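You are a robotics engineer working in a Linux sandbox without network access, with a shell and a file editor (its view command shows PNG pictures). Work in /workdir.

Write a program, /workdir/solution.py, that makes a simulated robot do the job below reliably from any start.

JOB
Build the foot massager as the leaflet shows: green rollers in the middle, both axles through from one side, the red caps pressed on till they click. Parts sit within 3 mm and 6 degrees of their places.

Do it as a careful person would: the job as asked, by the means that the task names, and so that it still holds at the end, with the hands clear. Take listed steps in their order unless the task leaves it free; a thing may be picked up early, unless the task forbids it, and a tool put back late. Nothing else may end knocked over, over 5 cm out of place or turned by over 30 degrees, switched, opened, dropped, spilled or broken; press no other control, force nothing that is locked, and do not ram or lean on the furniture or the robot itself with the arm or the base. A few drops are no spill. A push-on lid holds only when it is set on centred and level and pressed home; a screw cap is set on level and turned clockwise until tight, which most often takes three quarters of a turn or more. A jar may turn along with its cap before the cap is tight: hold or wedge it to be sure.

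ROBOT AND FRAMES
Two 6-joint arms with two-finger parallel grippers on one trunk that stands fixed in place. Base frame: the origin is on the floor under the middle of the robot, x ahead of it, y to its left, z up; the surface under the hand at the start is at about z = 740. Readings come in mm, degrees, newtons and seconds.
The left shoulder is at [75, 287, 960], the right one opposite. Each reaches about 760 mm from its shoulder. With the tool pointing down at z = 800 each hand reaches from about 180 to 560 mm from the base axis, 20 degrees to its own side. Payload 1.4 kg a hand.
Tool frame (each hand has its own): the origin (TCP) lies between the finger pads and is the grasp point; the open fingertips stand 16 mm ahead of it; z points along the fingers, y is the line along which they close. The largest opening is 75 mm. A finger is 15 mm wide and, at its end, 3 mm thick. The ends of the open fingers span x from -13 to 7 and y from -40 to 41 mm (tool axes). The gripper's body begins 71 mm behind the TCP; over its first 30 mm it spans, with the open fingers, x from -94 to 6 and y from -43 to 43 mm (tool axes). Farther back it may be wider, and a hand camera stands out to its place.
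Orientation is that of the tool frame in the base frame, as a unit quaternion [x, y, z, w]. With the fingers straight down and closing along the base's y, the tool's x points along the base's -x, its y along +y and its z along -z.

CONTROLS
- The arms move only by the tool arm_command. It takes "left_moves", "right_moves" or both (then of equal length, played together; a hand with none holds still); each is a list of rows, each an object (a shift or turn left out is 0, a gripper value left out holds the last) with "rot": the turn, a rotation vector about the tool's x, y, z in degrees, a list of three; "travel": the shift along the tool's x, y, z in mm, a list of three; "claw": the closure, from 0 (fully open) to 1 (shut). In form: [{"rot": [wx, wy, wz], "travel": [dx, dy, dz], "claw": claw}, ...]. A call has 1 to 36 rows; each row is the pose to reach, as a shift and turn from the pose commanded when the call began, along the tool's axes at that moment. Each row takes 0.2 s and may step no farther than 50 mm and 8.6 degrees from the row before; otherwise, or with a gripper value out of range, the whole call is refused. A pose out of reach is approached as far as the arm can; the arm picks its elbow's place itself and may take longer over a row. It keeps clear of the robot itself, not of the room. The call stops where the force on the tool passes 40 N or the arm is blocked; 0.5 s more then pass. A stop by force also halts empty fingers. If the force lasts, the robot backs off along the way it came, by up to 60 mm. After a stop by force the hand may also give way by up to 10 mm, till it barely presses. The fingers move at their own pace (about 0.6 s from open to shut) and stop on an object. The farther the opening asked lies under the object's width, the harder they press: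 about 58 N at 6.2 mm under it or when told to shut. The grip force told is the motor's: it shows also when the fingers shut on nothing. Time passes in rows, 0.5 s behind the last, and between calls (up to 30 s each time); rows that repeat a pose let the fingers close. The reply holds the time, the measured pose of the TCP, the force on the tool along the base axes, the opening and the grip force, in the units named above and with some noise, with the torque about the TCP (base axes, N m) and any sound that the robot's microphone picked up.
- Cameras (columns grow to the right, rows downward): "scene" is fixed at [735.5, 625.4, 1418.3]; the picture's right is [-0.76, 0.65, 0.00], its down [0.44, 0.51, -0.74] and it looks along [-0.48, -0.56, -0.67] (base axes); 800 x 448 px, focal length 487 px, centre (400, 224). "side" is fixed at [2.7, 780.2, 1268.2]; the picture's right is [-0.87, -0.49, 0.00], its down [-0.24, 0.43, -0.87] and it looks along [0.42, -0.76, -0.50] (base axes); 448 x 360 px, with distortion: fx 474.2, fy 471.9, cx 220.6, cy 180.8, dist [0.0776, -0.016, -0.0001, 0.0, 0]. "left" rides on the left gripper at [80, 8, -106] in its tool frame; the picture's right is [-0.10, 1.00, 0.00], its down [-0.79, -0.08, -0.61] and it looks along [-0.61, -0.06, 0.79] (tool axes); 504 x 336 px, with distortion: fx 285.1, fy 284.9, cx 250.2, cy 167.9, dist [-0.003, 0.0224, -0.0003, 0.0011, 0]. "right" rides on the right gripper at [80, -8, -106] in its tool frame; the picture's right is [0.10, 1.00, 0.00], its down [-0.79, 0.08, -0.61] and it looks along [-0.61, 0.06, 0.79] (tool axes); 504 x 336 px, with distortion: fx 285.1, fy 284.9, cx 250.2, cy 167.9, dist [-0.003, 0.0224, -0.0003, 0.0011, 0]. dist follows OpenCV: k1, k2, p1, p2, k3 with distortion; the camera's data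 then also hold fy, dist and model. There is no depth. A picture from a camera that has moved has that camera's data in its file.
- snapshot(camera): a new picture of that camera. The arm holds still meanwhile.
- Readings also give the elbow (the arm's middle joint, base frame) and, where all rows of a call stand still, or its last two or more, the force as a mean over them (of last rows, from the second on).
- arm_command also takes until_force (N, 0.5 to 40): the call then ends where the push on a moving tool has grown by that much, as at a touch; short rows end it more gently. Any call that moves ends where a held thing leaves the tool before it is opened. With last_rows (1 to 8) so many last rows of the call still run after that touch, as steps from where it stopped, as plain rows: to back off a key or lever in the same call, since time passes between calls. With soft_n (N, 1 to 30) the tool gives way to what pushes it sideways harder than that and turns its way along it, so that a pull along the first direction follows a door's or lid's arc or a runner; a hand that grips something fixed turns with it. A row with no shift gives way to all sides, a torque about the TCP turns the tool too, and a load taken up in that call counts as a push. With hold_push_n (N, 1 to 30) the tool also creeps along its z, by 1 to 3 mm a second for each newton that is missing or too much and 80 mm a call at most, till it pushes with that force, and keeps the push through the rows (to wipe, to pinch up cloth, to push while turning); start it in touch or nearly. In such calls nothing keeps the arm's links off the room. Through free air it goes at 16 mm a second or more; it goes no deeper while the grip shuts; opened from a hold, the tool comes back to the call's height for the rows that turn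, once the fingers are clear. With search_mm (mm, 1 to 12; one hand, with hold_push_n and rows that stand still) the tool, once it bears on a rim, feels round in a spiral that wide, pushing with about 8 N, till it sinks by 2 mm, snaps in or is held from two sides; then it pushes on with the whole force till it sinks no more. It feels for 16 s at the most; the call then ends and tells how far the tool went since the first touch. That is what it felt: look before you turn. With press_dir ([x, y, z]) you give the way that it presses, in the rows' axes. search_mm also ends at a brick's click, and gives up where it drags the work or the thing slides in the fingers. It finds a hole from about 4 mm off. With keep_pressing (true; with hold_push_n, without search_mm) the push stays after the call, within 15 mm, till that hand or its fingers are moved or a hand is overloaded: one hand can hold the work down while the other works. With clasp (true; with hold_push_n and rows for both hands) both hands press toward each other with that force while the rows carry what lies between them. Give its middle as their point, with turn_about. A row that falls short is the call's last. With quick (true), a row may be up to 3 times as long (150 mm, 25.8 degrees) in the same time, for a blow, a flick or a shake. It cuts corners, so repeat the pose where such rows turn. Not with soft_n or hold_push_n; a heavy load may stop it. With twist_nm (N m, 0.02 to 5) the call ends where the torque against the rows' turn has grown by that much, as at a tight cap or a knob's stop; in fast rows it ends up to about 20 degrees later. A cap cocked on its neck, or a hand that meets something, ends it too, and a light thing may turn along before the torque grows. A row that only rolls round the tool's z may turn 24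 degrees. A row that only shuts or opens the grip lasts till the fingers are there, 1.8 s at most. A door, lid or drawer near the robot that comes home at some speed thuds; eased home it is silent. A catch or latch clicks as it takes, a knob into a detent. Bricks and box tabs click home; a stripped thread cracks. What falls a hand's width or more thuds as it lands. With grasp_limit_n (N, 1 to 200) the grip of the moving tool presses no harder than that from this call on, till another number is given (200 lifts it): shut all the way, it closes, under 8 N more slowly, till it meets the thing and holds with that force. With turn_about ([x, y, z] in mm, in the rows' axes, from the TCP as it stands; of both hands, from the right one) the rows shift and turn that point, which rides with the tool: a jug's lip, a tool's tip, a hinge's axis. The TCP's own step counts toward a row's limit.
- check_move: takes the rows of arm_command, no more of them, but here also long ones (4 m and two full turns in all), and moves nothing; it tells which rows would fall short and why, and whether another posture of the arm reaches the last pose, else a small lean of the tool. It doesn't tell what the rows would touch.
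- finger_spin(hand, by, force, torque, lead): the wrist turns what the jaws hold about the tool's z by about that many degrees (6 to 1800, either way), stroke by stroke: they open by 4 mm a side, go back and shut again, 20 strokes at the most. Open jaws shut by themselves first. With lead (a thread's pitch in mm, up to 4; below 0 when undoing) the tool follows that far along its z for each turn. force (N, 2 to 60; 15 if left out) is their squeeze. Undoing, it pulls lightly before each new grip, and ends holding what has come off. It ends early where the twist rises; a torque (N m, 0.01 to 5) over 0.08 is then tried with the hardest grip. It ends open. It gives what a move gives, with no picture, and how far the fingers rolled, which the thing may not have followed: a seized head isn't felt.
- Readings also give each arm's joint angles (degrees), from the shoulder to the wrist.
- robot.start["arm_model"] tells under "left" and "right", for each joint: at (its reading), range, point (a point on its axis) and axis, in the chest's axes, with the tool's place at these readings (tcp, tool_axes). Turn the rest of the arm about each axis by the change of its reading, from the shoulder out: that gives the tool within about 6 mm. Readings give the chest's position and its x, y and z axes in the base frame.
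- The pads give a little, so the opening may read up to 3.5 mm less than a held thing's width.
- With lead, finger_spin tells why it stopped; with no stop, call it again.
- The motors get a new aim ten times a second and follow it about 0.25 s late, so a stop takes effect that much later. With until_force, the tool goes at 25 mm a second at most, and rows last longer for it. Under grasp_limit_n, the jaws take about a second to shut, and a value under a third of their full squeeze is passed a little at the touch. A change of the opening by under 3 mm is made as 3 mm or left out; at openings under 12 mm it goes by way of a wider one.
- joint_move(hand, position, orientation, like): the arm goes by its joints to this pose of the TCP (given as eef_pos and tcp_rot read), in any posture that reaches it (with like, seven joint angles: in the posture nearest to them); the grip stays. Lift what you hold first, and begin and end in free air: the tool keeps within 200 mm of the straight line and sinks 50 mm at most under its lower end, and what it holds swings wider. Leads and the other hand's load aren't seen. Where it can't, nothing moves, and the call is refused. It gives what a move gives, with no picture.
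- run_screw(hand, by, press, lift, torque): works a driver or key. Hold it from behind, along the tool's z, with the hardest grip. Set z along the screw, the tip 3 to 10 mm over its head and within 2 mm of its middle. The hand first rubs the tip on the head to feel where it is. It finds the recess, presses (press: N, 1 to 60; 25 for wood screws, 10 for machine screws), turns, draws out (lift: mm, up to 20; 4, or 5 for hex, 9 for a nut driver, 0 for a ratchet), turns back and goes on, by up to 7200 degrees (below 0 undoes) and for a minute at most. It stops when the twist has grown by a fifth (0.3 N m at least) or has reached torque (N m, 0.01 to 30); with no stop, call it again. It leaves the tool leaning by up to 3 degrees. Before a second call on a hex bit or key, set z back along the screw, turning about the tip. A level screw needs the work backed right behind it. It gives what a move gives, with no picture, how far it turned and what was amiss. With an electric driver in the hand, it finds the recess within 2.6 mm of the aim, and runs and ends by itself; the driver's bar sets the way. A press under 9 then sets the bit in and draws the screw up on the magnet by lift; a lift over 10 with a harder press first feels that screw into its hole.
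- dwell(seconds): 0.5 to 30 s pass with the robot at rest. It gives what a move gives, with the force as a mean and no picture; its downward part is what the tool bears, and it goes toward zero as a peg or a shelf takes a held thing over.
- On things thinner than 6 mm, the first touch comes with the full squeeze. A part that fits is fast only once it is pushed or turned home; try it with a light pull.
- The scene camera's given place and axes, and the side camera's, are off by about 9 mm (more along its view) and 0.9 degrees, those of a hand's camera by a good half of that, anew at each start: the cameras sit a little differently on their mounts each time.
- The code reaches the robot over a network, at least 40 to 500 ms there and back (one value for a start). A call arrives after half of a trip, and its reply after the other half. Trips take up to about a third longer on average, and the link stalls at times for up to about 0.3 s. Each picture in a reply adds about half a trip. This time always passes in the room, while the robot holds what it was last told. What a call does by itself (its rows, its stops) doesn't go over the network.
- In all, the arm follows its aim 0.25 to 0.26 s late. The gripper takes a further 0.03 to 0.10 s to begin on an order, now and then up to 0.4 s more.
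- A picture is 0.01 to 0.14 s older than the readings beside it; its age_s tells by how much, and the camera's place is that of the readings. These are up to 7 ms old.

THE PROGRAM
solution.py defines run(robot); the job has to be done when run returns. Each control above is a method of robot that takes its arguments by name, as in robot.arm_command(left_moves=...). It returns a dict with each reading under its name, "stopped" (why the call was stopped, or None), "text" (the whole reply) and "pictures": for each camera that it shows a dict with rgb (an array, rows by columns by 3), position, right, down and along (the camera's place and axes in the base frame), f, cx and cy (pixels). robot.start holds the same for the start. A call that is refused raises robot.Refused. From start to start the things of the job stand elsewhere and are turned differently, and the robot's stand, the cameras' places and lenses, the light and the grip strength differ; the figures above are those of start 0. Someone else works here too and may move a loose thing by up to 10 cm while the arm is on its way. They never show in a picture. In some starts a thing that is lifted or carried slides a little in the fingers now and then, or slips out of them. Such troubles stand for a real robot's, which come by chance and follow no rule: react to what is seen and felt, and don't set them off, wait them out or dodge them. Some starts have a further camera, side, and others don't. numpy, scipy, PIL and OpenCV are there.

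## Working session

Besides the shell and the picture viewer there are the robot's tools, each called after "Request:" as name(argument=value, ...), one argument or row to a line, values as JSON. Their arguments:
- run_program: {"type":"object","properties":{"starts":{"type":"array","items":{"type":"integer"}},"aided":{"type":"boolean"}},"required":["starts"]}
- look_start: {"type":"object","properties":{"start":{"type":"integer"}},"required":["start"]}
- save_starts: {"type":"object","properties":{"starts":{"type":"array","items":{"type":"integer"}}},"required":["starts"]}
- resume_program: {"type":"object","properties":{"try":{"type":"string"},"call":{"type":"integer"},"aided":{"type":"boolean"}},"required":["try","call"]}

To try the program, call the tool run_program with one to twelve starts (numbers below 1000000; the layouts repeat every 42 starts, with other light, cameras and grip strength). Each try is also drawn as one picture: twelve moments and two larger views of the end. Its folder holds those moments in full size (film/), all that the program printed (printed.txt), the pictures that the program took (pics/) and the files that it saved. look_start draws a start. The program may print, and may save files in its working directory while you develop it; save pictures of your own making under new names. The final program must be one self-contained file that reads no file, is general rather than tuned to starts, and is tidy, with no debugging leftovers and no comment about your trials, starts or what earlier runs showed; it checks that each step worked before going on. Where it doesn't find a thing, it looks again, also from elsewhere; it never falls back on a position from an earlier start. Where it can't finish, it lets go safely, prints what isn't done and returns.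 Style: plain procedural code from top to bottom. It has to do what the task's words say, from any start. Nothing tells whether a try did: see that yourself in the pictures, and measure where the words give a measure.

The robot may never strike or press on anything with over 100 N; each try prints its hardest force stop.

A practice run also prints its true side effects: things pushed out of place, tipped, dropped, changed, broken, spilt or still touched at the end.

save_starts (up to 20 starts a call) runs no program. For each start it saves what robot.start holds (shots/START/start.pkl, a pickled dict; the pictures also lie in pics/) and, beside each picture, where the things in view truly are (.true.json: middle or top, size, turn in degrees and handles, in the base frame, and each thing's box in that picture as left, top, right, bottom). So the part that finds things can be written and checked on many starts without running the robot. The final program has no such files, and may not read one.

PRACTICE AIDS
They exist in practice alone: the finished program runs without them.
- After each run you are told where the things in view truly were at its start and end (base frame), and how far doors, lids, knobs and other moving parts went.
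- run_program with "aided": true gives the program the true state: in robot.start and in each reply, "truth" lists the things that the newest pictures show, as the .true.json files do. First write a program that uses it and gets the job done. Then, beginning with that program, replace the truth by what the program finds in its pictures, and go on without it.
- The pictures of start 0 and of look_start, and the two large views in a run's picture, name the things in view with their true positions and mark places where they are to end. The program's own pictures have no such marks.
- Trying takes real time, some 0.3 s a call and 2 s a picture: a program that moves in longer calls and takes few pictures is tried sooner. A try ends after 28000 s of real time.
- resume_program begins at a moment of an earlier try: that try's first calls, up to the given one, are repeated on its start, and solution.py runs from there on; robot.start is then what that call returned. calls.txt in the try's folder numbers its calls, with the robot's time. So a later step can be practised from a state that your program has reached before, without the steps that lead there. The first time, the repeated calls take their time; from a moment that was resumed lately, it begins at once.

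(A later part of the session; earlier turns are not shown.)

Request:
run_program(
  starts=[10,13,32,11,9,22,8,34],
  aided=true,
)

```text
start 10: the program ran to its end; ended at 1538 s after 882 calls; force stops 0; side effects: none; picture: runs/048_start10/film.png
truly, at the start (base frame, mm): massager frame middle [487.0, -1.0, 767.0], turned -104.0 degrees; ribbed roller middle [576.0, -220.0, 772.0], turned 65.0 degrees; studded roller middle [576.0, -360.0, 772.0], turned -96.0 degrees; ribbed roller middle [501.0, -290.0, 772.0], turned -145.0 degrees; ribbed roller middle [501.0, -360.0, 772.0], turned -158.0 degrees; studded roller middle [501.0, -220.0, 772.0], turned -12.0 degrees; ribbed roller middle [576.0, -290.0, 772.0], turned -96.0 degrees; steel axle middle [404.0, 221.0, 760.0], turned 0.0 degrees; steel axle middle [458.0, 221.0, 760.0], turned 0.0 degrees; axle cap middle [441.0, -261.0, 761.0], turned 90.0 degrees; axle cap middle [441.0, -321.0, 761.0], turned 90.0 degrees
truly, at the end (base frame, mm): massager frame middle [385.0, -57.0, 767.0], turned -90.0 degrees; ribbed roller middle [418.0, -16.0, 774.0], turned -180.0 degrees; studded roller middle [352.0, -57.0, 774.0], turned -180.0 degrees; ribbed roller middle [418.0, -99.0, 774.0], turned 0.0 degrees; ribbed roller middle [352.0, -98.0, 774.0], turned -180.0 degrees; studded roller middle [418.0, -55.0, 774.0], turned 0.0 degrees; ribbed roller middle [352.0, -16.0, 774.0], turned -180.0 degrees; steel axle middle [352.0, -54.0, 775.0], turned 0.0 degrees; steel axle middle [418.0, -54.0, 775.0], turned 0.0 degrees; axle cap middle [418.0, -144.0, 775.0], turned 180.0 degrees; axle cap middle [352.0, -143.0, 775.0], turned 179.0 degrees
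Mishap: TEST green
Mishap: TEST axle
Mishap: TEST axle
Mishap: the axle part isn't where it was
Mishap: TEST cap
BUILT

start 13: the program ran to its end; ended at 1429 s after 930 calls; force stops 0; side effects: none; picture: runs/048_start13/film.png
truly, at the start (base frame, mm): massager frame middle [522.0, 98.0, 767.0], turned 90.0 degrees; ribbed roller middle [576.0, -120.0, 772.0], turned 65.0 degrees; studded roller middle [576.0, -260.0, 772.0], turned -96.0 degrees; ribbed roller middle [501.0, -190.0, 772.0], turned -145.0 degrees; ribbed roller middle [501.0, -260.0, 772.0], turned -158.0 degrees; studded roller middle [501.0, -120.0, 772.0], turned -12.0 degrees; ribbed roller middle [576.0, -190.0, 772.0], turned -96.0 degrees; steel axle middle [404.0, 321.0, 760.0], turned 0.0 degrees; steel axle middle [458.0, 321.0, 760.0], turned 0.0 degrees; axle cap middle [441.0, -161.0, 761.0], turned 90.0 degrees; axle cap middle [441.0, -221.0, 761.0], turned 90.0 degrees
truly, at the end (base frame, mm): massager frame middle [435.0, 29.0, 767.0], turned 87.0 degrees; ribbed roller middle [470.0, 67.0, 774.0], turned -3.0 degrees; studded roller middle [402.0, 31.0, 774.0], turned 177.0 degrees; ribbed roller middle [466.0, -15.0, 774.0], turned -3.0 degrees; ribbed roller middle [400.0, -11.0, 774.0], turned -3.0 degrees; studded roller middle [468.0, 26.0, 774.0], turned -3.0 degrees; ribbed roller middle [404.0, 71.0, 774.0], turned 177.0 degrees; steel axle middle [468.0, 30.0, 775.0], turned -3.0 degrees; steel axle middle [402.0, 34.0, 775.0], turned -3.0 degrees; axle cap middle [463.0, -60.0, 775.0], turned -3.0 degrees; axle cap middle [397.0, -56.0, 775.0], turned 175.0 degrees
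Mishap: TEST green
Mishap: TEST axle
Mishap: the axle part isn't where it was
Mishap: TEST axle
Mishap: TEST cap
BUILT

start 32: the program ran to its end; ended at 1625 s after 824 calls; force stops 0; side effects: none; picture: runs/048_start32/film.png
truly, at the start (base frame, mm): massager frame middle [373.0, 86.0, 767.0], turned 167.0 degrees; ribbed roller middle [476.0, -70.0, 772.0], turned 65.0 degrees; studded roller middle [476.0, -210.0, 772.0], turned -96.0 degrees; ribbed roller middle [401.0, -140.0, 772.0], turned -145.0 degrees; ribbed roller middle [401.0, -210.0, 772.0], turned -158.0 degrees; studded roller middle [401.0, -70.0, 772.0], turned -12.0 degrees; ribbed roller middle [476.0, -140.0, 772.0], turned -96.0 degrees; steel axle middle [304.0, 371.0, 760.0], turned 0.0 degrees; steel axle middle [358.0, 371.0, 760.0], turned 0.0 degrees; axle cap middle [341.0, -111.0, 761.0], turned 90.0 degrees; axle cap middle [349.0, -63.0, 759.0], turned -118.0 degrees; leaflet middle [644.0, 201.0, 873.0], turned -88.0 degrees
truly, at the end (base frame, mm): massager frame middle [351.0, 88.0, 767.0], turned -110.0 degrees; ribbed roller middle [396.0, 114.0, 774.0], turned -20.0 degrees; studded roller middle [320.0, 99.0, 774.0], turned -20.0 degrees; ribbed roller middle [368.0, 37.0, 774.0], turned -20.0 degrees; ribbed roller middle [305.0, 60.0, 774.0], turned -20.0 degrees; studded roller middle [382.0, 77.0, 774.0], turned -20.0 degrees; ribbed roller middle [334.0, 137.0, 774.0], turned -20.0 degrees; steel axle middle [321.0, 102.0, 775.0], turned -20.0 degrees; steel axle middle [383.0, 79.0, 775.0], turned -20.0 degrees; axle cap middle [290.0, 18.0, 775.0], turned 160.0 degrees; axle cap middle [352.0, -5.0, 775.0], turned 160.0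 degrees; leaflet middle [644.0, 201.0, 873.0], turned -88.0 degrees
Mishap: TEST green
Mishap: TEST axle
Mishap: TEST axle
Mishap: TEST cap
BUILT

start 11: the program ran to its end; ended at 1461 s after 857 calls; force stops 0; side effects: none; picture: runs/048_start11/film.png
truly, at the start (base frame, mm): massager frame middle [490.0, -38.0, 767.0], turned 168.0 degrees; ribbed roller middle [576.0, -220.0, 772.0], turned 65.0 degrees; studded roller middle [576.0, -360.0, 772.0], turned -96.0 degrees; ribbed roller middle [501.0, -290.0, 772.0], turned -145.0 degrees; ribbed roller middle [501.0, -360.0, 772.0], turned -158.0 degrees; studded roller middle [501.0, -220.0, 772.0], turned -12.0 degrees; ribbed roller middle [576.0, -290.0, 772.0], turned -96.0 degrees; steel axle middle [404.0, 221.0, 760.0], turned 0.0 degrees; steel axle middle [458.0, 221.0, 760.0], turned 0.0 degrees; axle cap middle [441.0, -261.0, 761.0], turned 90.0 degrees; axle cap middle [441.0, -321.0, 761.0], turned 90.0 degrees
truly, at the end (base frame, mm): massager frame middle [391.0, -58.0, 767.0], turned -94.0 degrees; ribbed roller middle [427.0, -20.0, 774.0], turned -4.0 degrees; studded roller middle [358.0, -57.0, 774.0], turned -4.0 degrees; ribbed roller middle [421.0, -103.0, 774.0], turned -4.0 degrees; ribbed roller middle [356.0, -98.0, 774.0], turned -4.0 degrees; studded roller middle [424.0, -61.0, 774.0], turned -4.0 degrees; ribbed roller middle [361.0, -14.0, 774.0], turned 176.0 degrees; steel axle middle [424.0, -58.0, 775.0], turned -4.0 degrees; steel axle middle [359.0, -53.0, 775.0], turned -4.0 degrees; axle cap middle [419.0, -147.0, 775.0], turned -3.0 degrees; axle cap middle [353.0, -143.0, 775.0], turned 176.0 degrees
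Mishap: TEST green
Mishap: TEST axle
Mishap: TEST axle
Mishap: TEST cap
BUILT

start 9: the program ran to its end; ended at 1724 s after 847 calls; force stops 0; side effects: none; picture: runs/048_start9/film.png
truly, at the start (base frame, mm): massager frame middle [391.0, 137.0, 767.0], turned 77.0 degrees; ribbed roller middle [476.0, -70.0, 772.0], turned 65.0 degrees; studded roller middle [476.0, -210.0, 772.0], turned -96.0 degrees; ribbed roller middle [401.0, -140.0, 772.0], turned -145.0 degrees; ribbed roller middle [401.0, -210.0, 772.0], turned -158.0 degrees; studded roller middle [401.0, -70.0, 772.0], turned -12.0 degrees; ribbed roller middle [476.0, -140.0, 772.0], turned -96.0 degrees; steel axle middle [304.0, 371.0, 760.0], turned 0.0 degrees; steel axle middle [358.0, 371.0, 760.0], turned 0.0 degrees; axle cap middle [341.0, -111.0, 761.0], turned 90.0 degrees; axle cap middle [351.0, -213.0, 759.0], turned -89.0 degrees; leaflet middle [651.0, 202.0, 873.0], turned -88.0 degrees
truly, at the end (base frame, mm): massager frame middle [308.0, 85.0, 767.0], turned 91.0 degrees; ribbed roller middle [340.0, 126.0, 774.0], turned -179.0 degrees; studded roller middle [275.0, 84.0, 774.0], turned 1.0 degrees; ribbed roller middle [341.0, 44.0, 774.0], turned -179.0 degrees; ribbed roller middle [275.0, 42.0, 774.0], turned -179.0 degrees; studded roller middle [341.0, 84.0, 774.0], turned 1.0 degrees; ribbed roller middle [274.0, 124.0, 774.0], turned 1.0 degrees; steel axle middle [275.0, 87.0, 775.0], turned 1.0 degrees; steel axle middle [341.0, 88.0, 775.0], turned 1.0 degrees; axle cap middle [342.0, -1.0, 775.0], turned -179.0 degrees; axle cap middle [276.0, -3.0, 775.0], turned -180.0 degrees; leaflet middle [651.0, 202.0, 873.0],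 turned -88.0 degrees
Mishap: TEST green
Mishap: TEST axle
Mishap: TEST axle
Mishap: TEST cap
BUILT

start 22: the program ran to its end; ended at 1523 s after 928 calls; force stops 0; side effects: none; picture: runs/048_start22/film.png
truly, at the start (base frame, mm): massager frame middle [479.0, 127.0, 767.0], turned -12.0 degrees; ribbed roller middle [576.0, -20.0, 772.0], turned 65.0 degrees; studded roller middle [576.0, -160.0, 772.0], turned -96.0 degrees; ribbed roller middle [501.0, -90.0, 772.0], turned -145.0 degrees; ribbed roller middle [501.0, -160.0, 772.0], turned -158.0 degrees; studded roller middle [501.0, -20.0, 772.0], turned -12.0 degrees; ribbed roller middle [576.0, -90.0, 772.0], turned -96.0 degrees; steel axle middle [404.0, 421.0, 760.0], turned 0.0 degrees; steel axle middle [458.0, 421.0, 760.0], turned 0.0 degrees; axle cap middle [441.0, -61.0, 761.0], turned 90.0 degrees; axle cap middle [441.0, -121.0, 761.0], turned 90.0 degrees
truly, at the end (base frame, mm): massager frame middle [357.0, 113.0, 767.0], turned -90.0 degrees; ribbed roller middle [389.0, 71.0, 774.0], turned 180.0 degrees; studded roller middle [324.0, 113.0, 774.0], turned 180.0 degrees; ribbed roller middle [390.0, 153.0, 774.0], turned 0.0 degrees; ribbed roller middle [323.0, 71.0, 774.0], turned 180.0 degrees; studded roller middle [390.0, 113.0, 774.0], turned 180.0 degrees; ribbed roller middle [324.0, 153.0, 774.0], turned 180.0 degrees; steel axle middle [390.0, 115.0, 775.0], turned 0.0 degrees; steel axle middle [324.0, 116.0, 775.0], turned 0.0 degrees; axle cap middle [323.0, 26.0, 775.0], turned 0.0 degrees; axle cap middle [389.0, 26.0, 775.0], turned 0.0 degrees
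Mishap: TEST green
Mishap: TEST axle
Mishap: the axle part isn't where it was
Mishap: TEST axle
Mishap: TEST cap
Mishap: the cap part isn't where it was
BUILT

start 8: the program ran to its end; ended at 1475 s after 841 calls; force stops 0; side effects: none; picture: runs/048_start8/film.png
truly, at the start (base frame, mm): massager frame middle [468.0, 174.0, 767.0], turned 7.0 degrees; ribbed roller middle [476.0, -220.0, 772.0], turned 65.0 degrees; studded roller middle [476.0, -360.0, 772.0], turned -96.0 degrees; ribbed roller middle [401.0, -290.0, 772.0], turned -145.0 degrees; ribbed roller middle [401.0, -360.0, 772.0], turned -158.0 degrees; studded roller middle [401.0, -220.0, 772.0], turned -12.0 degrees; ribbed roller middle [476.0, -290.0, 772.0], turned -96.0 degrees; steel axle middle [304.0, 221.0, 760.0], turned 0.0 degrees; steel axle middle [358.0, 221.0, 760.0], turned 0.0 degrees; axle cap middle [333.0, -219.0, 759.0], turned -176.0 degrees; axle cap middle [341.0, -321.0, 761.0], turned 90.0 degrees
truly, at the end (base frame, mm): massager frame middle [337.0, -54.0, 767.0], turned 90.0 degrees; ribbed roller middle [370.0, -14.0, 774.0], turned 0.0 degrees; studded roller middle [304.0, -54.0, 775.0], turned 0.0 degrees; ribbed roller middle [370.0, -97.0, 774.0], turned 0.0 degrees; ribbed roller middle [304.0, -97.0, 775.0], turned -180.0 degrees; studded roller middle [370.0, -55.0, 774.0], turned 0.0 degrees; ribbed roller middle [304.0, -14.0, 775.0], turned -180.0 degrees; steel axle middle [304.0, -52.0, 775.0], turned 180.0 degrees; steel axle middle [370.0, -52.0, 775.0], turned 0.0 degrees; axle cap middle [370.0, -141.0, 775.0], turned 180.0 degrees; axle cap middle [304.0, -141.0, 775.0], turned 180.0 degrees
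Mishap: TEST green
Mishap: TEST axle
Mishap: TEST axle
Mishap: TEST cap
BUILT

start 34: the program ran to its end; ended at 1556 s after 863 calls; force stops 0; side effects: none; picture: runs/048_start34/film.png
truly, at the start (base frame, mm): massager frame middle [324.0, -5.0, 767.0], turned 20.0 degrees; ribbed roller middle [426.0, -220.0, 772.0], turned 65.0 degrees; studded roller middle [426.0, -360.0, 772.0], turned -96.0 degrees; ribbed roller middle [351.0, -290.0, 772.0], turned -145.0 degrees; ribbed roller middle [351.0, -360.0, 772.0], turned -158.0 degrees; studded roller middle [351.0, -220.0, 772.0], turned -12.0 degrees; ribbed roller middle [426.0, -290.0, 772.0], turned -95.0 degrees; steel axle middle [253.0, 221.0, 760.0], turned 0.0 degrees; steel axle middle [307.0, 221.0, 760.0], turned 0.0 degrees; axle cap middle [291.0, -261.0, 761.0], turned 90.0 degrees; axle cap middle [291.0, -321.0, 761.0], turned 90.0 degrees
truly, at the end (base frame, mm): massager frame middle [376.0, 30.0, 767.0], turned 86.0 degrees; ribbed roller middle [412.0, 70.0, 774.0], turned -4.0 degrees; studded roller middle [343.0, 32.0, 774.0], turned -4.0 degrees; ribbed roller middle [406.0, -14.0, 774.0], turned -4.0 degrees; ribbed roller middle [340.0, -10.0, 774.0], turned -4.0 degrees; studded roller middle [409.0, 28.0, 774.0], turned -4.0 degrees; ribbed roller middle [346.0, 73.0, 774.0], turned -4.0 degrees; steel axle middle [343.0, 35.0, 775.0], turned -4.0 degrees; steel axle middle [409.0, 30.0, 775.0], turned -4.0 degrees; axle cap middle [403.0, -59.0, 775.0], turned 176.0 degrees; axle cap middle [337.0, -55.0, 775.0], turned -4.0 degrees
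Mishap: TEST green
Mishap: TEST axle
Mishap: TEST axle
Mishap: TEST cap
BUILT
```

```bash
cd /workdir; for s in 10 13 22; do echo "== $s"; grep -e 'put down' -e MISHAP -e 'close look axle' -e 'close look cap' -e 'identify axle' -e 'identify cap' runs/048_start$s/log.txt | awk -F'[[ ]' '$2>=150' | cut -c1-150; done
```

```text
== 10
[186 350s] MISHAP TEST green 
[188 353s] put down green True [ 352. -172.] 90
[240 452s] close look axle 323 0.97 2 [ 0.2 -2.   6.7 -0.   1.9  1.2]
[252 474s] put down axle True [360.  76.] -110
[266 505s]    identify axle [360.  84. 758.] 3 284 0.99 3 [359.8  74.3 746.8] [-3.5 -9.3 -0.4]
[266 505s]    identify axle [288. 232. 758.] 1 15 0.16 0 [296.5 226.8 758. ] [ 8.5 -5.2  0. ]
[266 505s]    identify axle [288. 252. 758.] 1 13 0.14 0 [295.8 245.7 758. ] [ 7.8 -6.3  0. ]
[266 505s] MISHAP TEST axle 
[279 536s] close look axle 266 0.99 2 [-0.5  0.4  4.7 -0.   0.9  0.4]
[470 829s] close look axle 309 0.97 2 [ 0.1 -1.   5.3 -0.  -0.1  0.3]
[482 853s] put down axle True [376. 100.] -110
[496 884s]    identify axle [376. 112. 758.] 3 285 0.99 3 [375.2 102.4 746.9] [-3.4 -9.4 -0.4]
[496 884s]    identify axle [288. 304. 758.] 1 8 0.07 0 [293.7 295.8 758. ] [ 5.7 -8.2  0. ]
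[496 884s]    identify axle [288. -68. 758.] 2 135 0.73 2 [311.4 -63.9 749. ] [ 3.7  9.3 -0.5]
[496 884s]    identify axle [288.  24. 758.] 2 24 0.17 0 [292.1  14.9 758. ] [ 4.1 -9.1  0. ]
[496 884s] MISHAP TEST axle 
[509 915s] close look axle 55 0.65 1 [ 9.7 -1.7  1.4  0.1 -0.3 -1.3]
[515 928s]    identify axle [380. 104. 758.] 2 227 0.95 2 [376.6 100.1 749.3] [-3.3 -9.4 -0.5]
[515 928s]    identify axle [460. -72. 758.] 3 26 0.25 0 [455.7 -81.  758. ] [-4.3 -9.   0. ]
[515 928s]    identify axle [452. -88. 758.] 3 28 0.23 0 [448.4 -97.3 758. ] [-3.6 -9.3  0. ]
[515 928s] MISHAP the axle part isn't where it was 
[528 958s] close look axle 266 0.99 2 [-2.4 -1.3  1.8  0.   0.2 -0.2]
[649 1156s] close look cap 87 0.99 2 [1.2 3.7 5.8 0.  0.  0.2]
[663 1181s] MISHAP TEST cap 
[666 1191s] put down cap True [ 348. -196.] 90
[679 1217s]    identify cap [ 356. -200.  758.] 3 66 1.00 3 [ 358.9 -199.4  748.5] [ 0.2 10.  -0. ]
[679 1217s]    identify cap [ 436. -328.  758.] 2 43 1.00 2 [ 435.3 -328.2  755.9] [ 0.3 10.  -0.2]
[684 1230s] close look cap 87 1.00 2 [0.8 0.5 3.6 0.  0.  0. ]
[745 1329s] close look cap 84 0.98 2 [2.  1.9 7.1 0.  0.  2.2]
== 13
[179 302s] MISHAP TEST green 
[181 305s] put down green True [ 344. -100.] 90
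[262 429s] close look axle 328 0.97 2 [ 1.1 -2.7  6.9 -0.  -0.2 -0.1]
[274 451s] put down axle True [376. 204.] -110
[287 478s]    identify axle [380. 212. 758.] 3 276 0.98 3 [378.3 203.7 746.7] [-3.5 -9.4 -0.5]
[287 478s]    identify axle [280. 364. 758.] 1 19 0.28 0 [289.9 365.  758. ] [9.9 1.  0. ]
[287 478s]    identify axle [440. 404. 758.] 2 146 0.86 2 [447.3 400.1 754.8] [  0.2 -10.   -0.2]
[287 478s]    identify axle [280. 432. 758.] 1 11 0.20 0 [289.1 427.9 758. ] [ 9.1 -4.1  0. ]
[287 478s]    identify axle [328.  68. 758.] 2 150 0.74 2 [326.6  78.5 754.4] [ 3.8  9.2 -0.6]
[287 478s]    identify axle [284. 388. 758.] 1 15 0.23 0 [294.  387.2 758. ] [10.  -0.8  0. ]
[287 478s] MISHAP TEST axle 
[300 507s] close look axle 36 0.65 1 [ 0.1 -1.9  5.1  0.1 -0.3 -1.1]
[307 525s]    identify axle [380. 212. 758.] 3 285 0.98 3 [378.3 203.5 747.1] [-3.5 -9.4 -0.4]
[307 525s]    identify axle [440. 404. 758.] 2 153 0.93 2 [446.9 399.1 755.9] [  0.2 -10.   -0.3]
[307 525s]    identify axle [280. 380. 758.] 1 16 0.16 0 [290. 380. 758.] [10.  0.  0.]
[307 525s]    identify axle [284. 264. 758.] 2 56 0.25 0 [294.  263.5 758. ] [10.  -0.5  0. ]
[307 525s] MISHAP the axle part isn't where it was 
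[320 549s] close look axle 334 0.98 2 [-0.4 -1.5  2.1 -0.   1.5  0.2]
[527 824s] close look axle 314 0.97 2 [ 1.  -0.6  6.6  0.  -0.7 -0.6]
[539 846s] put down axle True [376. 204.] -110
[552 874s]    identify axle [380. 212. 758.] 3 283 0.98 3 [377.9 202.3 747. ] [-3.5 -9.3 -0.4]
[552 874s]    identify axle [280. 376. 758.] 1 11 0.16 0 [290. 376. 758.] [10.  0.  0.]
[552 874s]    identify axle [284. 148. 758.] 2 23 0.21 0 [285.8 138.2 758. ] [ 1.8 -9.8  0. ]
[552 874s]    identify axle [328.  68. 758.] 2 144 0.73 2 [327.1  74.  747.4] [ 3.7  9.3 -0.4]
[552 874s]    identify axle [284. 292. 758.] 2 29 0.13 0 [293.7 289.4 758. ] [ 9.7 -2.6  0. ]
[552 874s] MISHAP TEST axle 
[565 900s] close look axle 73 0.82 2 [-0.5 -1.9  2.5  0.1  0.7 -1.1]
[697 1089s] close look cap 89 0.98 2 [-0.4  0.7  1.8  0.   0.   2.7]
[712 1110s] MISHAP TEST cap 
[715 1119s] put down cap True [ 344. -104.] 90
[727 1144s]    identify cap [ 340. -104.  758.] 3 66 1.00 3 [ 341.7 -103.4  748.6] [ 0.  10.   0.3]
[727 1144s]    identify cap [ 432. -224.  758.] 2 40 0.95 2 [ 433.7 -222.4  756.7] [ 1.1  9.9 -0.4]
[732 1156s] close look cap 91 1.00 2 [ 0.7 -0.1  3.   0.   0.  -0.1]
[788 1239s] close look cap 89 0.99 2 [0.6 0.9 5.3 0.  0.  7.1]
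== 22
[177 312s] MISHAP TEST green 
[179 316s] put down green True [ 356. -100.] 90
[236 412s] close look axle 321 0.98 2 [ 0.4 -0.4  5.7  0.   0.1 -0.1]
[249 438s] put down axle True [492. 208.] -90
[264 469s]    identify axle [492. 216. 758.] 3 282 0.97 3 [494.8 207.7 751.8] [ -0.1 -10.   -0.3]
[264 469s]    identify axle [300. 108. 758.] 1 9 0.21 0 [303.8  98.8 758. ] [ 3.8 -9.2  0. ]
[264 469s]    identify axle [300. 192. 758.] 1 26 0.39 0 [299.1 183.7 757.7] [ 1.7 -9.9 -0.1]
[264 469s]    identify axle [300. 212. 758.] 1 24 0.39 0 [301.6 202.1 758. ] [ 1.6 -9.9  0. ]
[264 469s]    identify axle [300. 240. 758.] 2 18 0.12 0 [308.5 234.8 758. ] [ 8.5 -5.2  0. ]
[264 469s]    identify axle [308. 124. 758.] 1 12 0.30 0 [310.3 114.3 758. ] [ 2.3 -9.7  0. ]
[264 469s]    identify axle [416. -20. 758.] 1 16 0.16 0 [420.5 -11.1 758. ] [4.5 8.9 0. ]
[264 469s]    identify axle [432. 352. 758.] 1 10 0.10 0 [435.8 361.2 758. ] [3.8 9.2 0. ]
[264 469s]    identify axle [452. 352. 758.] 1 79 0.81 1 [466.7 368.7 759.1] [ 0.3 10.  -0.5]
[264 469s] MISHAP TEST axle 
[277 499s] close look axle 267 1.00 2 [ 0.4 -1.1  1.  -0.   1.1  0.3]
[484 794s] close look axle 55 0.68 1 [-10.9   2.9   0.4  -0.1  -0.5   1.3]
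[490 806s]    identify axle [300. 204. 758.] 1 41 0.55 0 [306.2 195.  760.2] [10.   0.6 -0.6]
[490 806s]    identify axle [300. 304. 758.] 1 11 0.09 0 [309.3 307.6 758. ] [9.3 3.6 0. ]
[490 806s]    identify axle [300. 224. 758.] 1 17 0.40 0 [299.1 215.6 757.5] [ 1.7 -9.9  0. ]
[490 806s]    identify axle [300. 284. 758.] 1 6 0.05 0 [308.8 288.8 758. ] [8.8 4.8 0. ]
[490 806s]    identify axle [300. 244. 758.] 1 9 0.11 0 [309.6 241.2 758. ] [ 9.6 -2.8  0. ]
[490 806s]    identify axle [300. 264. 758.] 1 7 0.08 0 [309.1 259.9 758. ] [ 9.1 -4.1  0. ]
[490 806s]    identify axle [300. 376. 758.] 2 49 0.20 0 [309.9 374.4 758. ] [ 9.9 -1.6  0. ]
[490 806s] MISHAP the axle part isn't where it was 
[503 835s] close look axle 317 0.97 2 [ 1.5 -1.1  5.9 -0.   1.   0.3]
[515 860s] put down axle True [484. 224.] -90
[528 889s]    identify axle [480. 232. 758.] 3 282 0.99 3 [480.7 224.8 751.5] [  0.1 -10.   -0.4]
[528 889s]    identify axle [300. 120. 758.] 1 26 0.45 0 [303.6 112.  757.3] [  0.  -10.    0.1]
[528 889s]    identify axle [300. 192. 758.] 1 22 0.22 0 [310. 192. 758.] [10.  0.  0.]
[528 889s]    identify axle [300. 212. 758.] 1 7 0.19 0 [301.8 202.2 758. ] [ 1.8 -9.8  0. ]
[528 889s]    identify axle [300. 260. 758.] 2 16 0.07 0 [308.9 255.5 758. ] [ 8.9 -4.5  0. ]
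[528 889s]    identify axle [404. 348. 758.] 2 38 0.48 1 [405.9 365.1 760.4] [-1.5  9.9 -0.1]
[528 889s]    identify axle [444. 352. 758.] 1 21 0.26 0 [434.  352.5 758. ] [-10.    0.5   0. ]
[528 889s]    identify axle [424. 352. 758.] 1 9 0.12 0 [434.  352.3 758. ] [10.   0.3  0. ]
[528 889s] MISHAP TEST axle 
[541 919s] close look axle 267 1.00 2 [ 0.  -1.4  1.7 -0.   0.8  0.2]
[653 1096s] close look cap 87 0.99 2 [-2.1  1.3  4.1  0.   0.   1.8]
[668 1119s] MISHAP TEST cap 
[671 1128s] put down cap True [ 356. -100.] 90
[683 1152s]    identify cap [ 352. -104.  758.] 3 66 0.99 3 [ 355.4 -102.8  749.8] [ 0.1 10.   0.2]
[683 1152s]    identify cap [ 444. -128.  758.] 2 44 0.98 2 [ 442.3 -125.6  760.1] [ 0.4 10.  -0.2]
[688 1165s] close look cap 0 0.00 0 [-10.5   6.6   0.    0.    0.    0. ]
[694 1180s]    identify cap [ 444. -128.  758.] 3 68 1.00 3 [ 442.8 -126.   758.6] [ 0.2 10.  -0.1]
[694 1180s]    identify cap [ 364. -188.  758.] 3 73 1.00 3 [ 363.8 -187.9  749.6] [-3.7  9.3 -0.1]
[694 1180s] MISHAP the cap part isn't where it was 
[701 1197s] close look cap 87 0.99 2 [-0.3  0.4  3.7  0.   0.   1.3]
[756 1282s] close look cap 87 0.99 2 [0.3 1.  4.  0.  0.  0.3]
```

```bash
cd /workdir && ls && wc -l src/*.py && cat build.py && cat src/g_parts.py
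```

```text
build.py
dev
final_v1.py
lg
ls1
pics
runs
shots
solution.py
src
start0
tab.py
v
   227 src/a_geom.py
    80 src/b_shapes.py
   241 src/c_vision.py
    70 src/d_calibration.py
   269 src/e_motion.py
   167 src/f_survey.py
   166 src/g_parts.py
   249 src/h_frame.py
   311 src/i_handling.py
   374 src/j_steps.py
   139 src/k_main.py
  2293 total
"""build.py final | dev [extra.py]"""
import sys,glob,re
src=''.join(open(f).read() for f in sorted(glob.glob('/workdir/src/*.py')))
if sys.argv[1]=='final':
    src=''.join(l for l in src.splitlines(True) if not l.rstrip().endswith('#D')).rstrip()+'\n'
else:
    src+=open('/workdir/dev/devkit.py').read()
    opt=dict(a.split('=') for a in sys.argv[2:])
    src+=f"RESUME={opt.get('resume') and glob.glob('/workdir/runs/'+opt['resume'].replace(':','*/state_')+'.pkl')[0]!r}\nSTOP={opt.get('stop')!r}\n"
    if opt.get('resume'):
        import pickle;f=glob.glob('/workdir/runs/'+opt['resume'].replace(':','*/state_')+'.pkl')[0];print(f,'call',pickle.load(open(f,'rb'))[2]['n'])
    src+=open('/workdir/dev/'+opt.get('main','main.py')).read()
compile(src,'solution.py','exec')
open('/workdir/solution.py','w').write(src)
print(len(src.splitlines()),'lines')
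# ---------------------------------------------------------------- finding the parts

COLOUR = {"brown": BROWN, "green": GREEN, "cap": RED, "axle": DARK}
RADIUS = {"brown": ROLLER_RADIUS, "green": ROLLER_RADIUS, "cap": KNOB, "axle": KNOB}
COUNT = {"brown": 4, "green": 2, "cap": 2, "axle": 2}
APART = {"brown": 33, "green": 33, "cap": 16.5, "axle": 30}     # anything nearer is the same part, or its shadow
LOOSE = [8, 8, 5, 0.01, 5, 12]        # how far a part may be from a first guess


def place_of(part):
    return world["frame"] @ part["seat"] if "seat" in part else part["place"]


def middle_of(part):
    """The middle of a part, or of an axle's head."""
    return apply(place_of(part), (-HEAD_LENGTH / 2 * (part["kind"] == "axle"), 0, 0))


def seated(kinds=SHAPES, row=None):
    return [part for part in world["parts"]
            if part["kind"] in kinds and "seat" in part and row in (None, np.sign(part["seat"][1, 3]))]


def loose(kinds=SHAPES):
    return [part for part in world["parts"] if part["kind"] in kinds and "seat" not in part]


def bodies_of(parts):
    return [(place_of(part), SHAPES[part["kind"]]) for part in parts]


def things(but=None):
    """The frame and the parts that aren't in a hand, as posed shapes."""
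    return [(world["frame"], FRAME)] + bodies_of(part for part in world["parts"] if part is not but)


def without_twins(view, kind, bodies):
    """The picture with other parts of this kind blanked out, as their colour would blend with its own."""
    for place, shape in bodies:
        if shape is SHAPES[kind]:
            twin = cv2.dilate(area(view, place, shape), np.ones((5, 5), np.uint8)) > 0
            view = dict(view, label=np.where(twin & np.isin(view["label"], shape["inside"]), UNSEEN, view["label"]))
    return view


def shows(view, point):
    uv = pixels(view, point)
    return lookup(~view["gripper"], uv, False) and norm(point - view["camera"][:3, 3]) < 480


def fit_part(views, place, kind, spread, blockers, rounds=([8, 6, 4], [4, 3, 2])):
    """Fit a part in several pictures at once."""
    shape, views = SHAPES[kind], [without_twins(view, kind, blockers) for view in views]
    for reaches in rounds:
        fits = [fit(view, place, shape, spread, reaches, gripper_of(view) + blockers) for view in views]
        place = fuse(place, spread, [found for found in fits if found["share"] > 0.4])
    agree = sum(found["agree"] for found in fits)
    share = sum(found["agree"] * found["share"] for found in fits) / max(agree, 1)
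    return dict(kind=kind, place=place, agree=agree, share=share,
                sure=sum(found["agree"] >= 12 and found["share"] > 0.55 for found in fits))


def laid_flat(kind, place, tilt):
    """A roller or a cap that is seen tilted by less than this is taken to lie flat."""
    if kind != "axle" and abs(place[2, 0]) < np.sin(tilt * RAD):
        return flat(*place[:3, 3], yaw_of(place))
    return level(place)


def aligned(a, b):
    return a[:3, 0] @ b[:3, 0] > np.cos(30 * RAD)


def refit(views, part):
    """Fit a loose part in close pictures, starting from several guesses near where it was thought to lie.

    From afar, a roller or a cap looks much the same however it is turned.
    """
    kind, blockers, lying = part["kind"], things(part), laid_flat(part["kind"], part["place"], 20)
    views = [without_twins(view, kind, blockers) for view in views]
    turns = [turn(z=yaw) for yaw in ((0, 3, -3) if kind == "axle" else (0, 15, -15, 50, -50, 90))]
    guesses = [slide(view, lying @ each, SHAPES[kind], reach)[0]
               for view in views for reach in (12, 32) for each in turns + [turn(y=90)] * (kind != "axle")]
    best = max((fit_part(views, guess, kind, [6, 6, 4, 0.01, 1, 8], blockers) for guess in guesses),
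               key=lambda found: found["agree"] * found["share"] * (1 if aligned(found["place"], lying) else 0.85))
    found = fit_part(views, best["place"], kind, [6, 6, 4, 0.01, 6, 8], blockers)
    return dict(found, place=laid_flat(kind, found["place"], 5))


def spots_of(views, kind):
    """Points at which the pictures agree on a patch of the part's colour and size."""
    height, size = TABLE_Z + RADIUS[kind] + 7, RADIUS[kind] / CELL
    if kind == "axle":
        views = [dict(view, label=np.where((view["label"] == GREY) & (view["light"] < 0.6), DARK, view["label"]))
                 for view in views]
    labels = np.array([seen_from_above(view, height) for view in views])
    share = (labels == COLOUR[kind]).sum(0) / ((labels != UNSEEN).sum(0) + 0.3)
    patches = cv2.GaussianBlur(share, (0, 0), 0.5 * size) - 0.9 * cv2.GaussianBlur(share, (0, 0), 1.5 * size)
    bare = world["room"] > 0
    off_table = (np.cumsum(bare, 0) < 3) | (distance_to(bare) > (20 if kind == "axle" else 120))
    patches[off_table | (world["leaflet"] < 5)] = 0
    return [np.r_[spot, height] for spot in peaks(patches, 0.15, 1.6 * RADIUS[kind])]


def shaft_directions(views, head):
    """The two likeliest directions of a shaft from this head: a grey streak with other colours on both sides."""
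    yaws = np.arange(0, 360, 1.5)
    line = [(x, y, 0) for y in (0, 10, -10) for x in range(20, 170, 5)]
    points = np.array([apply(flat(*head, yaw), line) for yaw in yaws])
    score = np.zeros(len(yaws))
    for view in views:
        grey = cv2.dilate(np.isin(view["label"], (GREY, DARK)).astype(np.uint8), np.ones((3, 3)))
        grey = lookup(grey, pixels(view, points), 1).reshape(len(yaws), 3, -1)
        score += (grey[:, 0] * (1 - grey[:, 1:].max(1))).sum(1)
    best = yaws[score.argmax()]
    return best, yaws[np.where(abs(wrap(yaws - best)) > 6, score, -1).argmax()]


def hollow(view, face):
    """Whether the end face of a cap, which looks along this pose's x, has a hole in it."""
    circle = np.array([(0, np.cos(a), np.sin(a)) for a in np.arange(0, 360, 30) * RAD])
    middle, rim = (np.median(lookup(view["rgb"][..., 0], pixels(view, apply(face, radius * circle))))
                   for radius in (1.5, 7))
    say("   hollow", middle, rim)  #D
    return middle < 0.7 * rim


def identify(views, kind, spot):
    """The pose of a part near this point, however it lies, or None."""
    views = sorted((view for view in views if shows(view, spot)), key=lambda view: norm(spot - view["camera"][:3, 3]))
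    views = [view for view in views if view["hand"] == views[0]["hand"]]
    if not views:
        return None
    if kind == "axle":
        guesses = [flat(*spot, yaw) @ shift(x=HEAD_LENGTH / 2) for yaw in shaft_directions(views[:3], spot)]
    else:
        guesses = [flat(*spot, yaw) for yaw in range(0, 180, 30)] + [shift(*spot) @ turn(y=-90)]
    if kind != "axle" and len(views) > 1:
        guesses += [shift(z=25) @ flat(*spot, yaw) @ turn(y=-45) for yaw in range(0, 360, 45)]
    best = max((fit_part(views[:3], guess, kind, LOOSE, things()[:1] + bodies_of(seated())) for guess in guesses),
               key=lambda each: each["agree"] * each["share"] ** 2 * (1 if abs(each["place"][2, 0]) < 0.35 else 0.7))
    place = best["place"]
    slanted = 0.35 < abs(place[2, 0]) < 0.9
    say("   identify", kind, spot, len(views), best["agree"], best["share"], best["sure"], place[:3, 3], place[:3, 0] * 10)  #D
    if best["sure"] < min(2 + slanted, len(views)) or not -10 < place[2, 3] - TABLE_Z - RADIUS[kind] < 60:
        return None
    if kind == "cap" and place[1, 0] < 0:
        place = place @ turn(z=180)
    return laid_flat(kind, place, 15)


def register(views, kind):
    """Note the loose parts of a kind that these pictures show, in place of those thought to be there."""
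    world["parts"] = [part for part in world["parts"] if part["kind"] != kind or "seat" in part
                      or sum(shows(view, part["place"][:3, 3]) for view in views) < 2]

    def new(point):
        return all(norm(point - middle_of(part)) > APART[kind] for part in loose([kind]) + seated([kind]))

    views = [without_twins(view, kind, bodies_of(seated())) for view in views]
    for spot in spots_of(views, kind) if views else ():
        part = dict(kind=kind, place=identify(views, kind, spot) if new(spot) else None)
        if part["place"] is not None and new(middle_of(part)):
            world["parts"].append(part)
```

```bash
cd /workdir && cp final_v1.py solution.py && cat src/a_geom.py src/b_shapes.py
```

```text
"""Assemble the foot massager with two soft arms, guided by the hand cameras.

Lengths are in mm and angles in degrees. Poses are 4x4 matrices in the base frame, and
every part has its axis along its own x.
"""
import contextlib
import itertools
import re

import cv2
import numpy as np
from numpy.linalg import inv, norm
from scipy import ndimage
from scipy.spatial import ConvexHull, cKDTree
from scipy.spatial.transform import Rotation

HANDS = ("left", "right")
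SIDE = {"left": 1, "right": -1}
OTHER = {"left": "right", "right": "left"}
JOINTS = [0, 1, 3, 4, 5, 6]
RAD = np.pi / 180

arms = {}       # per hand: model, readings, commanded pose and calibration
world = {}      # the robot and what is known of the table and the things on it


class Mishap(Exception):
    """A step went wrong."""


# ---------------------------------------------------------------- poses

def pose(rotation=np.eye(3), position=(0, 0, 0)):
    m = np.eye(4)
    m[:3, :3] = rotation
    m[:3, 3] = position
    return m


def shift(x=0.0, y=0.0, z=0.0):
    return pose(position=(x, y, z))


def turn(x=0.0, y=0.0, z=0.0):
    return pose(cv2.Rodrigues(np.array([x, y, z], float) * RAD)[0])


def to_pose(step):
    """Pose from a shift and a rotation vector."""
    return pose(turn(*step[3:])[:3, :3], step[:3])


def to_step(m):
    return np.r_[m[:3, 3], Rotation.from_matrix(m[:3, :3]).as_rotvec(degrees=True)]


def apply(m, points):
    return np.asarray(points, float) @ m[:3, :3].T + m[:3, 3]


def apply_each(poses, points):
    return points @ poses[:, :3, :3].transpose(0, 2, 1) + poses[:, None, :3, 3]


def flat(x, y, z, yaw):
    return shift(x, y, z) @ turn(z=yaw)


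def yaw_of(m):
    return np.arctan2(m[1, 0], m[0, 0]) / RAD


def wrap(angle, period=360):
    return (angle + period / 2) % period - period / 2


def between(a, b, share):
    step = to_step(inv(a) @ b)
    return a @ to_pose(step * share)


def gap_between(a, b):
    """Distance and angle from one pose to another."""
    step = to_step(inv(a) @ b)
    return norm(step[:3]), norm(step[3:])


def close(a, b, distance, angle):
    return max(np.divide(gap_between(a, b), (distance, angle))) <= 1


def level(m):
    """The pose turned about its own x until its y is horizontal and its z points up."""
    across = np.cross((0, 0, 1), m[:3, 0])
    if norm(across) < 0.1:
        return m
    across /= norm(across)
    return pose(np.column_stack([m[:3, 0], across, np.cross(m[:3, 0], across)]), m[:3, 3])


def downward(heading=0.0, pitch=0.0, lean=0.0):
    """Fingers down, camera looking along heading; pitch tips the fingers that way."""
    return turn(z=heading) @ turn(x=lean) @ turn(y=-pitch) @ turn(y=180)


# ---------------------------------------------------------------- kinematics

BACKLASH = 0.16     # of the first joint, either way


def cross_matrix(v):
    return np.array([[0, -v[2], v[1]], [v[2], 0, -v[0]], [-v[1], v[0], 0]])


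def set_up_arm(hand, start):
    model = start["arm_model"][hand]
    chest = np.array(start["chest position"], float)
    axes = np.array(model["axis"], float)[JOINTS]
    axes /= norm(axes, axis=1, keepdims=True)
    points = np.array(model["point"], float)[JOINTS] + chest
    twists = np.zeros((6, 4, 4))
    for twist, axis, point in zip(twists, axes, points):
        twist[:3, :3] = cross_matrix(axis)
        twist[:3, 3] = np.cross(point, axis)
    home = pose(Rotation.from_matrix(np.array(model["tool_axes"]).T).as_matrix(),
                np.array(model["tcp"]) + chest)
    arms[hand] = dict(axes=axes, points=points, twists=twists, squares=twists @ twists, home=home,
                      at=np.array(model["at"], float)[JOINTS],
                      limits=np.array(model["range"], float)[JOINTS],
                      mount=inv(home) @ given_camera(start["pictures"][hand]), command=home,
                      zero=np.zeros(6), mount_error=np.zeros(6), base_error=np.zeros(6), base=np.eye(4),
                      droop=np.zeros(6), play=np.zeros(6), claw=0.0, held=None, parked=False)
    arms[hand].update(q=arms[hand]["at"].copy(), aim=arms[hand]["at"].copy())


def given_camera(picture):
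    axes = np.array([picture["right"], picture["down"], picture["along"]], float).T
    return pose(Rotation.from_matrix(axes).as_matrix(), picture["position"])


def chain(hand, q, base=np.eye(4)):
    """Tool pose at the joint angles q, with each joint's axis and a point on it."""
    arm = arms[hand]
    angle = ((q - arm["at"]) * RAD)[:, None, None]
    links = np.eye(4) + np.sin(angle) * arm["twists"] + (1 - np.cos(angle)) * arm["squares"]
    links[0] = base @ links[0]
    for i in range(1, 6):
        links[i] = links[i - 1] @ links[i]
    axes = np.einsum("nij,nj->ni", links[:, :3, :3], arm["axes"])
    points = np.einsum("nij,nj->ni", links[:, :3, :3], arm["points"]) + links[:, :3, 3]
    return links[5] @ arm["home"], axes, points


def forward(hand, q):
    return chain(hand, q)[0]


def jacobian(axes, points, at):
    """Shift of the point `at` and turn, per degree of each joint."""
    return np.vstack([np.cross(axes, at - points).T * RAD, axes.T])


def inverse(hand, goal, seed):
    """Joint angles near seed that give the pose, or None."""
    q = np.array(seed, float)
    for _ in range(25):
        now, axes, points = chain(hand, q)
        error = np.r_[goal[:3, 3] - now[:3, 3],
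                      cv2.Rodrigues(goal[:3, :3] @ now[:3, :3].T)[0].ravel() / RAD]
        if abs(error).max() < 0.01:
            return q
        step = np.linalg.lstsq(jacobian(axes, points, now[:3, 3]), error, rcond=1e-5)[0]
        q += step / max(1, abs(step).max() / 25)
    return None


def joints_for(hand, goal, seed=None):
    """Joint readings at which the tool truly has this pose, or None if out of reach.

    A pose that is planned afresh, without a seed, has to leave room for corrections.
    """
    arm = arms[hand]
    goal = inv(arm["base"]) @ goal
    room, elbow = (2.5, 40) if seed is None else (0.5, 20)
    if seed is None:
        way = goal[:3, 3] - arm["points"][0]
        swing = np.arctan2(way[1], way[0]) / RAD
        heading = np.arctan2(-goal[0, 1], goal[1, 1]) / RAD
        seed = np.array([swing * arm["axes"][0, 2], 35, 90, 55, 90,
                         wrap(heading - swing) * np.sign(arm["axes"][5, 2])])
    q = inverse(hand, goal, seed + arm["zero"])
    if q is None or joint_room(hand, q - arm["zero"], elbow) < room:
        return None
    return q - arm["zero"]


def joint_room(hand, q, elbow=40):
    """Degrees to the nearest joint stop, or to this angle of a nearly stretched elbow."""
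    limits = arms[hand]["limits"]
    return min((q - limits[:, 0]).min(), (limits[:, 1] - q).min(), q[2] - elbow)


def tool(hand, q=None):
    """Where the tool truly is."""
    arm = arms[hand]
    return arm["base"] @ forward(hand, (arm["q"] if q is None else q) + arm["zero"])


def mount(hand):
    return arms[hand]["mount"] @ to_pose(arms[hand]["mount_error"])


def note(reply):
    """Keep the readings of a reply."""
    for hand in HANDS:
        arm = arms[hand]
        q = np.array(reply[hand + "_joint angles"], float)[JOINTS]
        now, axes, points = chain(hand, q)
        q += np.linalg.pinv(jacobian(axes, points, now[:3, 3])[:3]) @ (reply[hand + "_eef_pos"] - now[:3, 3])
        arm["play"][0] = np.clip(arm["q"][0] - q[0], -BACKLASH, BACKLASH)
        arm["q"] = q + arm["play"]
        arm["gap"] = reply[hand + "_finger_gap"]
    for heard in re.findall("heard:.*", reply.get("text", "")):
        world["sounds"] += re.findall("snap|click|pop", heard)
    return reply


# ---------------------------------------------------------------- shapes

DARK, TABLE, GREY, WOOD, BROWN, RED, GREEN = range(7)

TABLE_Z = 740.0
CHEEK_IN, CHEEK_OUT = 62.0, 76.0                     # the frame, from its middle on the table
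ROW, BORE = 33.0, 35.0                               # where the axles lie, sideways and upward
ROLLER_RADIUS, ROLLER_LENGTH = 22.0, 39.0
KNOB = 11.0                                          # radius of a cap and of an axle's head
CAP_LENGTH = 21.0
HEAD_LENGTH, SHAFT_LENGTH = 20.0, 168.0              # an axle's origin is under its head


def solid(points):
    """A convex body as its corners and its face planes."""
    hull = ConvexHull(np.array(points, float))
    return hull.points[hull.vertices], np.unique(hull.equations.round(4), axis=0)


def box(xs, ys, zs):
    return solid(list(itertools.product(xs, ys, zs)))


def lathe(*profile):
    """A convex body turned about x from pairs of x and radius."""
    angles = np.arange(0, 360, 15) * RAD
    return solid([(x, r * np.cos(a), r * np.sin(a)) for x, r in profile for a in angles])


def cheek(side):
    profile = ((68.6, 3.0), (68.6, 39.8), (65.1, 47.9), (55.7, 52.7))
    ball = [1.3 * np.array(way) / norm(way) for way in itertools.product((-1, 0, 1), repeat=3) if any(way)]
    return solid([np.array([side * x, s * y, z]) + way for x in (CHEEK_IN + 1.3, CHEEK_OUT - 1.3)
                  for y, z in profile for s in (1, -1) for way in ball])


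def make_shape(solids, inside, outside, rough):
    """Convex bodies with the colours within and around them and the scatter of their edges in pixels."""
    return dict(solids=solids, inside=inside, outside=outside, rough=rough)


FLOOR = box((-CHEEK_IN, CHEEK_IN), (-68.2, 68.2), (3.8, 7.4))
SLATS = solid([(x, s * y, z) for x in (-CHEEK_IN, CHEEK_IN) for s in (1, -1) for y, z in ((52, 21.4), (55, 17))])
FRAME = make_shape([cheek(1), cheek(-1), FLOOR, SLATS], [WOOD], [TABLE], 0.4)
CHEEKS = dict(FRAME, solids=FRAME["solids"][:2])

FINGER_WAIST = [(5.4, 7.5, -11.5), (5.4, 1.2, -11.5), (-42.2, 1.7, -24.5)]
FINGER = [solid(FINGER_WAIST + [(-7.0, -0.2, 14.2), (4.2, 0.3, 16.5), (5.2, 2.7, 16.0)]),
          solid(FINGER_WAIST + [(5.7, 22.2, -47.3), (7, 24, -67), (5.5, 2.5, -67), (-80, 4, -67)])]
PALM = make_shape([box((-94, 7), (-62, 62), (-130, -63))], [], [], 0)

SHAPES = {
    "brown": make_shape([lathe((-19.4, 19), (-16, 20.6), (16, 20.6), (19.4, 19))],
                        [BROWN], [TABLE, GREY, WOOD, RED, GREEN], 1.2),
    "green": make_shape([lathe((-19.4, 19.8), (-15, 20.5), (15, 20.5), (19.4, 19.8))],
                        [GREEN], [TABLE, GREY, WOOD, BROWN, RED], 1.0),
    "cap": make_shape([lathe((-10.2, 8.2), (-7.7, 10.7), (10.2, 10.7))], [RED], [TABLE, GREY, WOOD, BROWN, GREEN], 0.5),
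    "axle": make_shape([lathe((-HEAD_LENGTH, 8.2), (-17.5, 10.7), (0, 10.7)),
                        lathe((0, 3.4), (SHAFT_LENGTH - 7, 3.4), (SHAFT_LENGTH, 1.3))],
                       [GREY, DARK], [TABLE, WOOD, BROWN, RED, GREEN], 0.9)}


def fingers(gap):
    """Both fingers at an opening, in the tool's frame."""
    solids = [solid((corners + [0, gap / 2, 0]) * [1, s, 1]) for corners, _ in FINGER for s in (1, -1)]
    return make_shape(solids, [GREY, DARK], [TABLE, WOOD, BROWN, RED, GREEN], 0.4)


def hand_points(gap):
    """Points on the fingers, the palm and the camera, in the tool's frame."""
    points = []
    for z in (16, 12, 6, 0, -7, -14, -22, -32, -44, -56):
        slant = np.interp(z, [-67, -24.5, 14.2, 16], [-80, -42, -7, -3])
        thick = np.interp(z, [-67, -47, -11.5, 16], [24, 22, 7.5, 3])
        points += [(x, s * (gap / 2 + y), z) for x in np.linspace(slant, 5.5, 5) for y in (0, thick) for s in (1, -1)]
    points += itertools.product((-94, -44, 7), (-62, 0, 62), (-63, -130))
    points += itertools.product((65, 108), (-32, 32), (-135, -90))
    return np.array(points, float)
```

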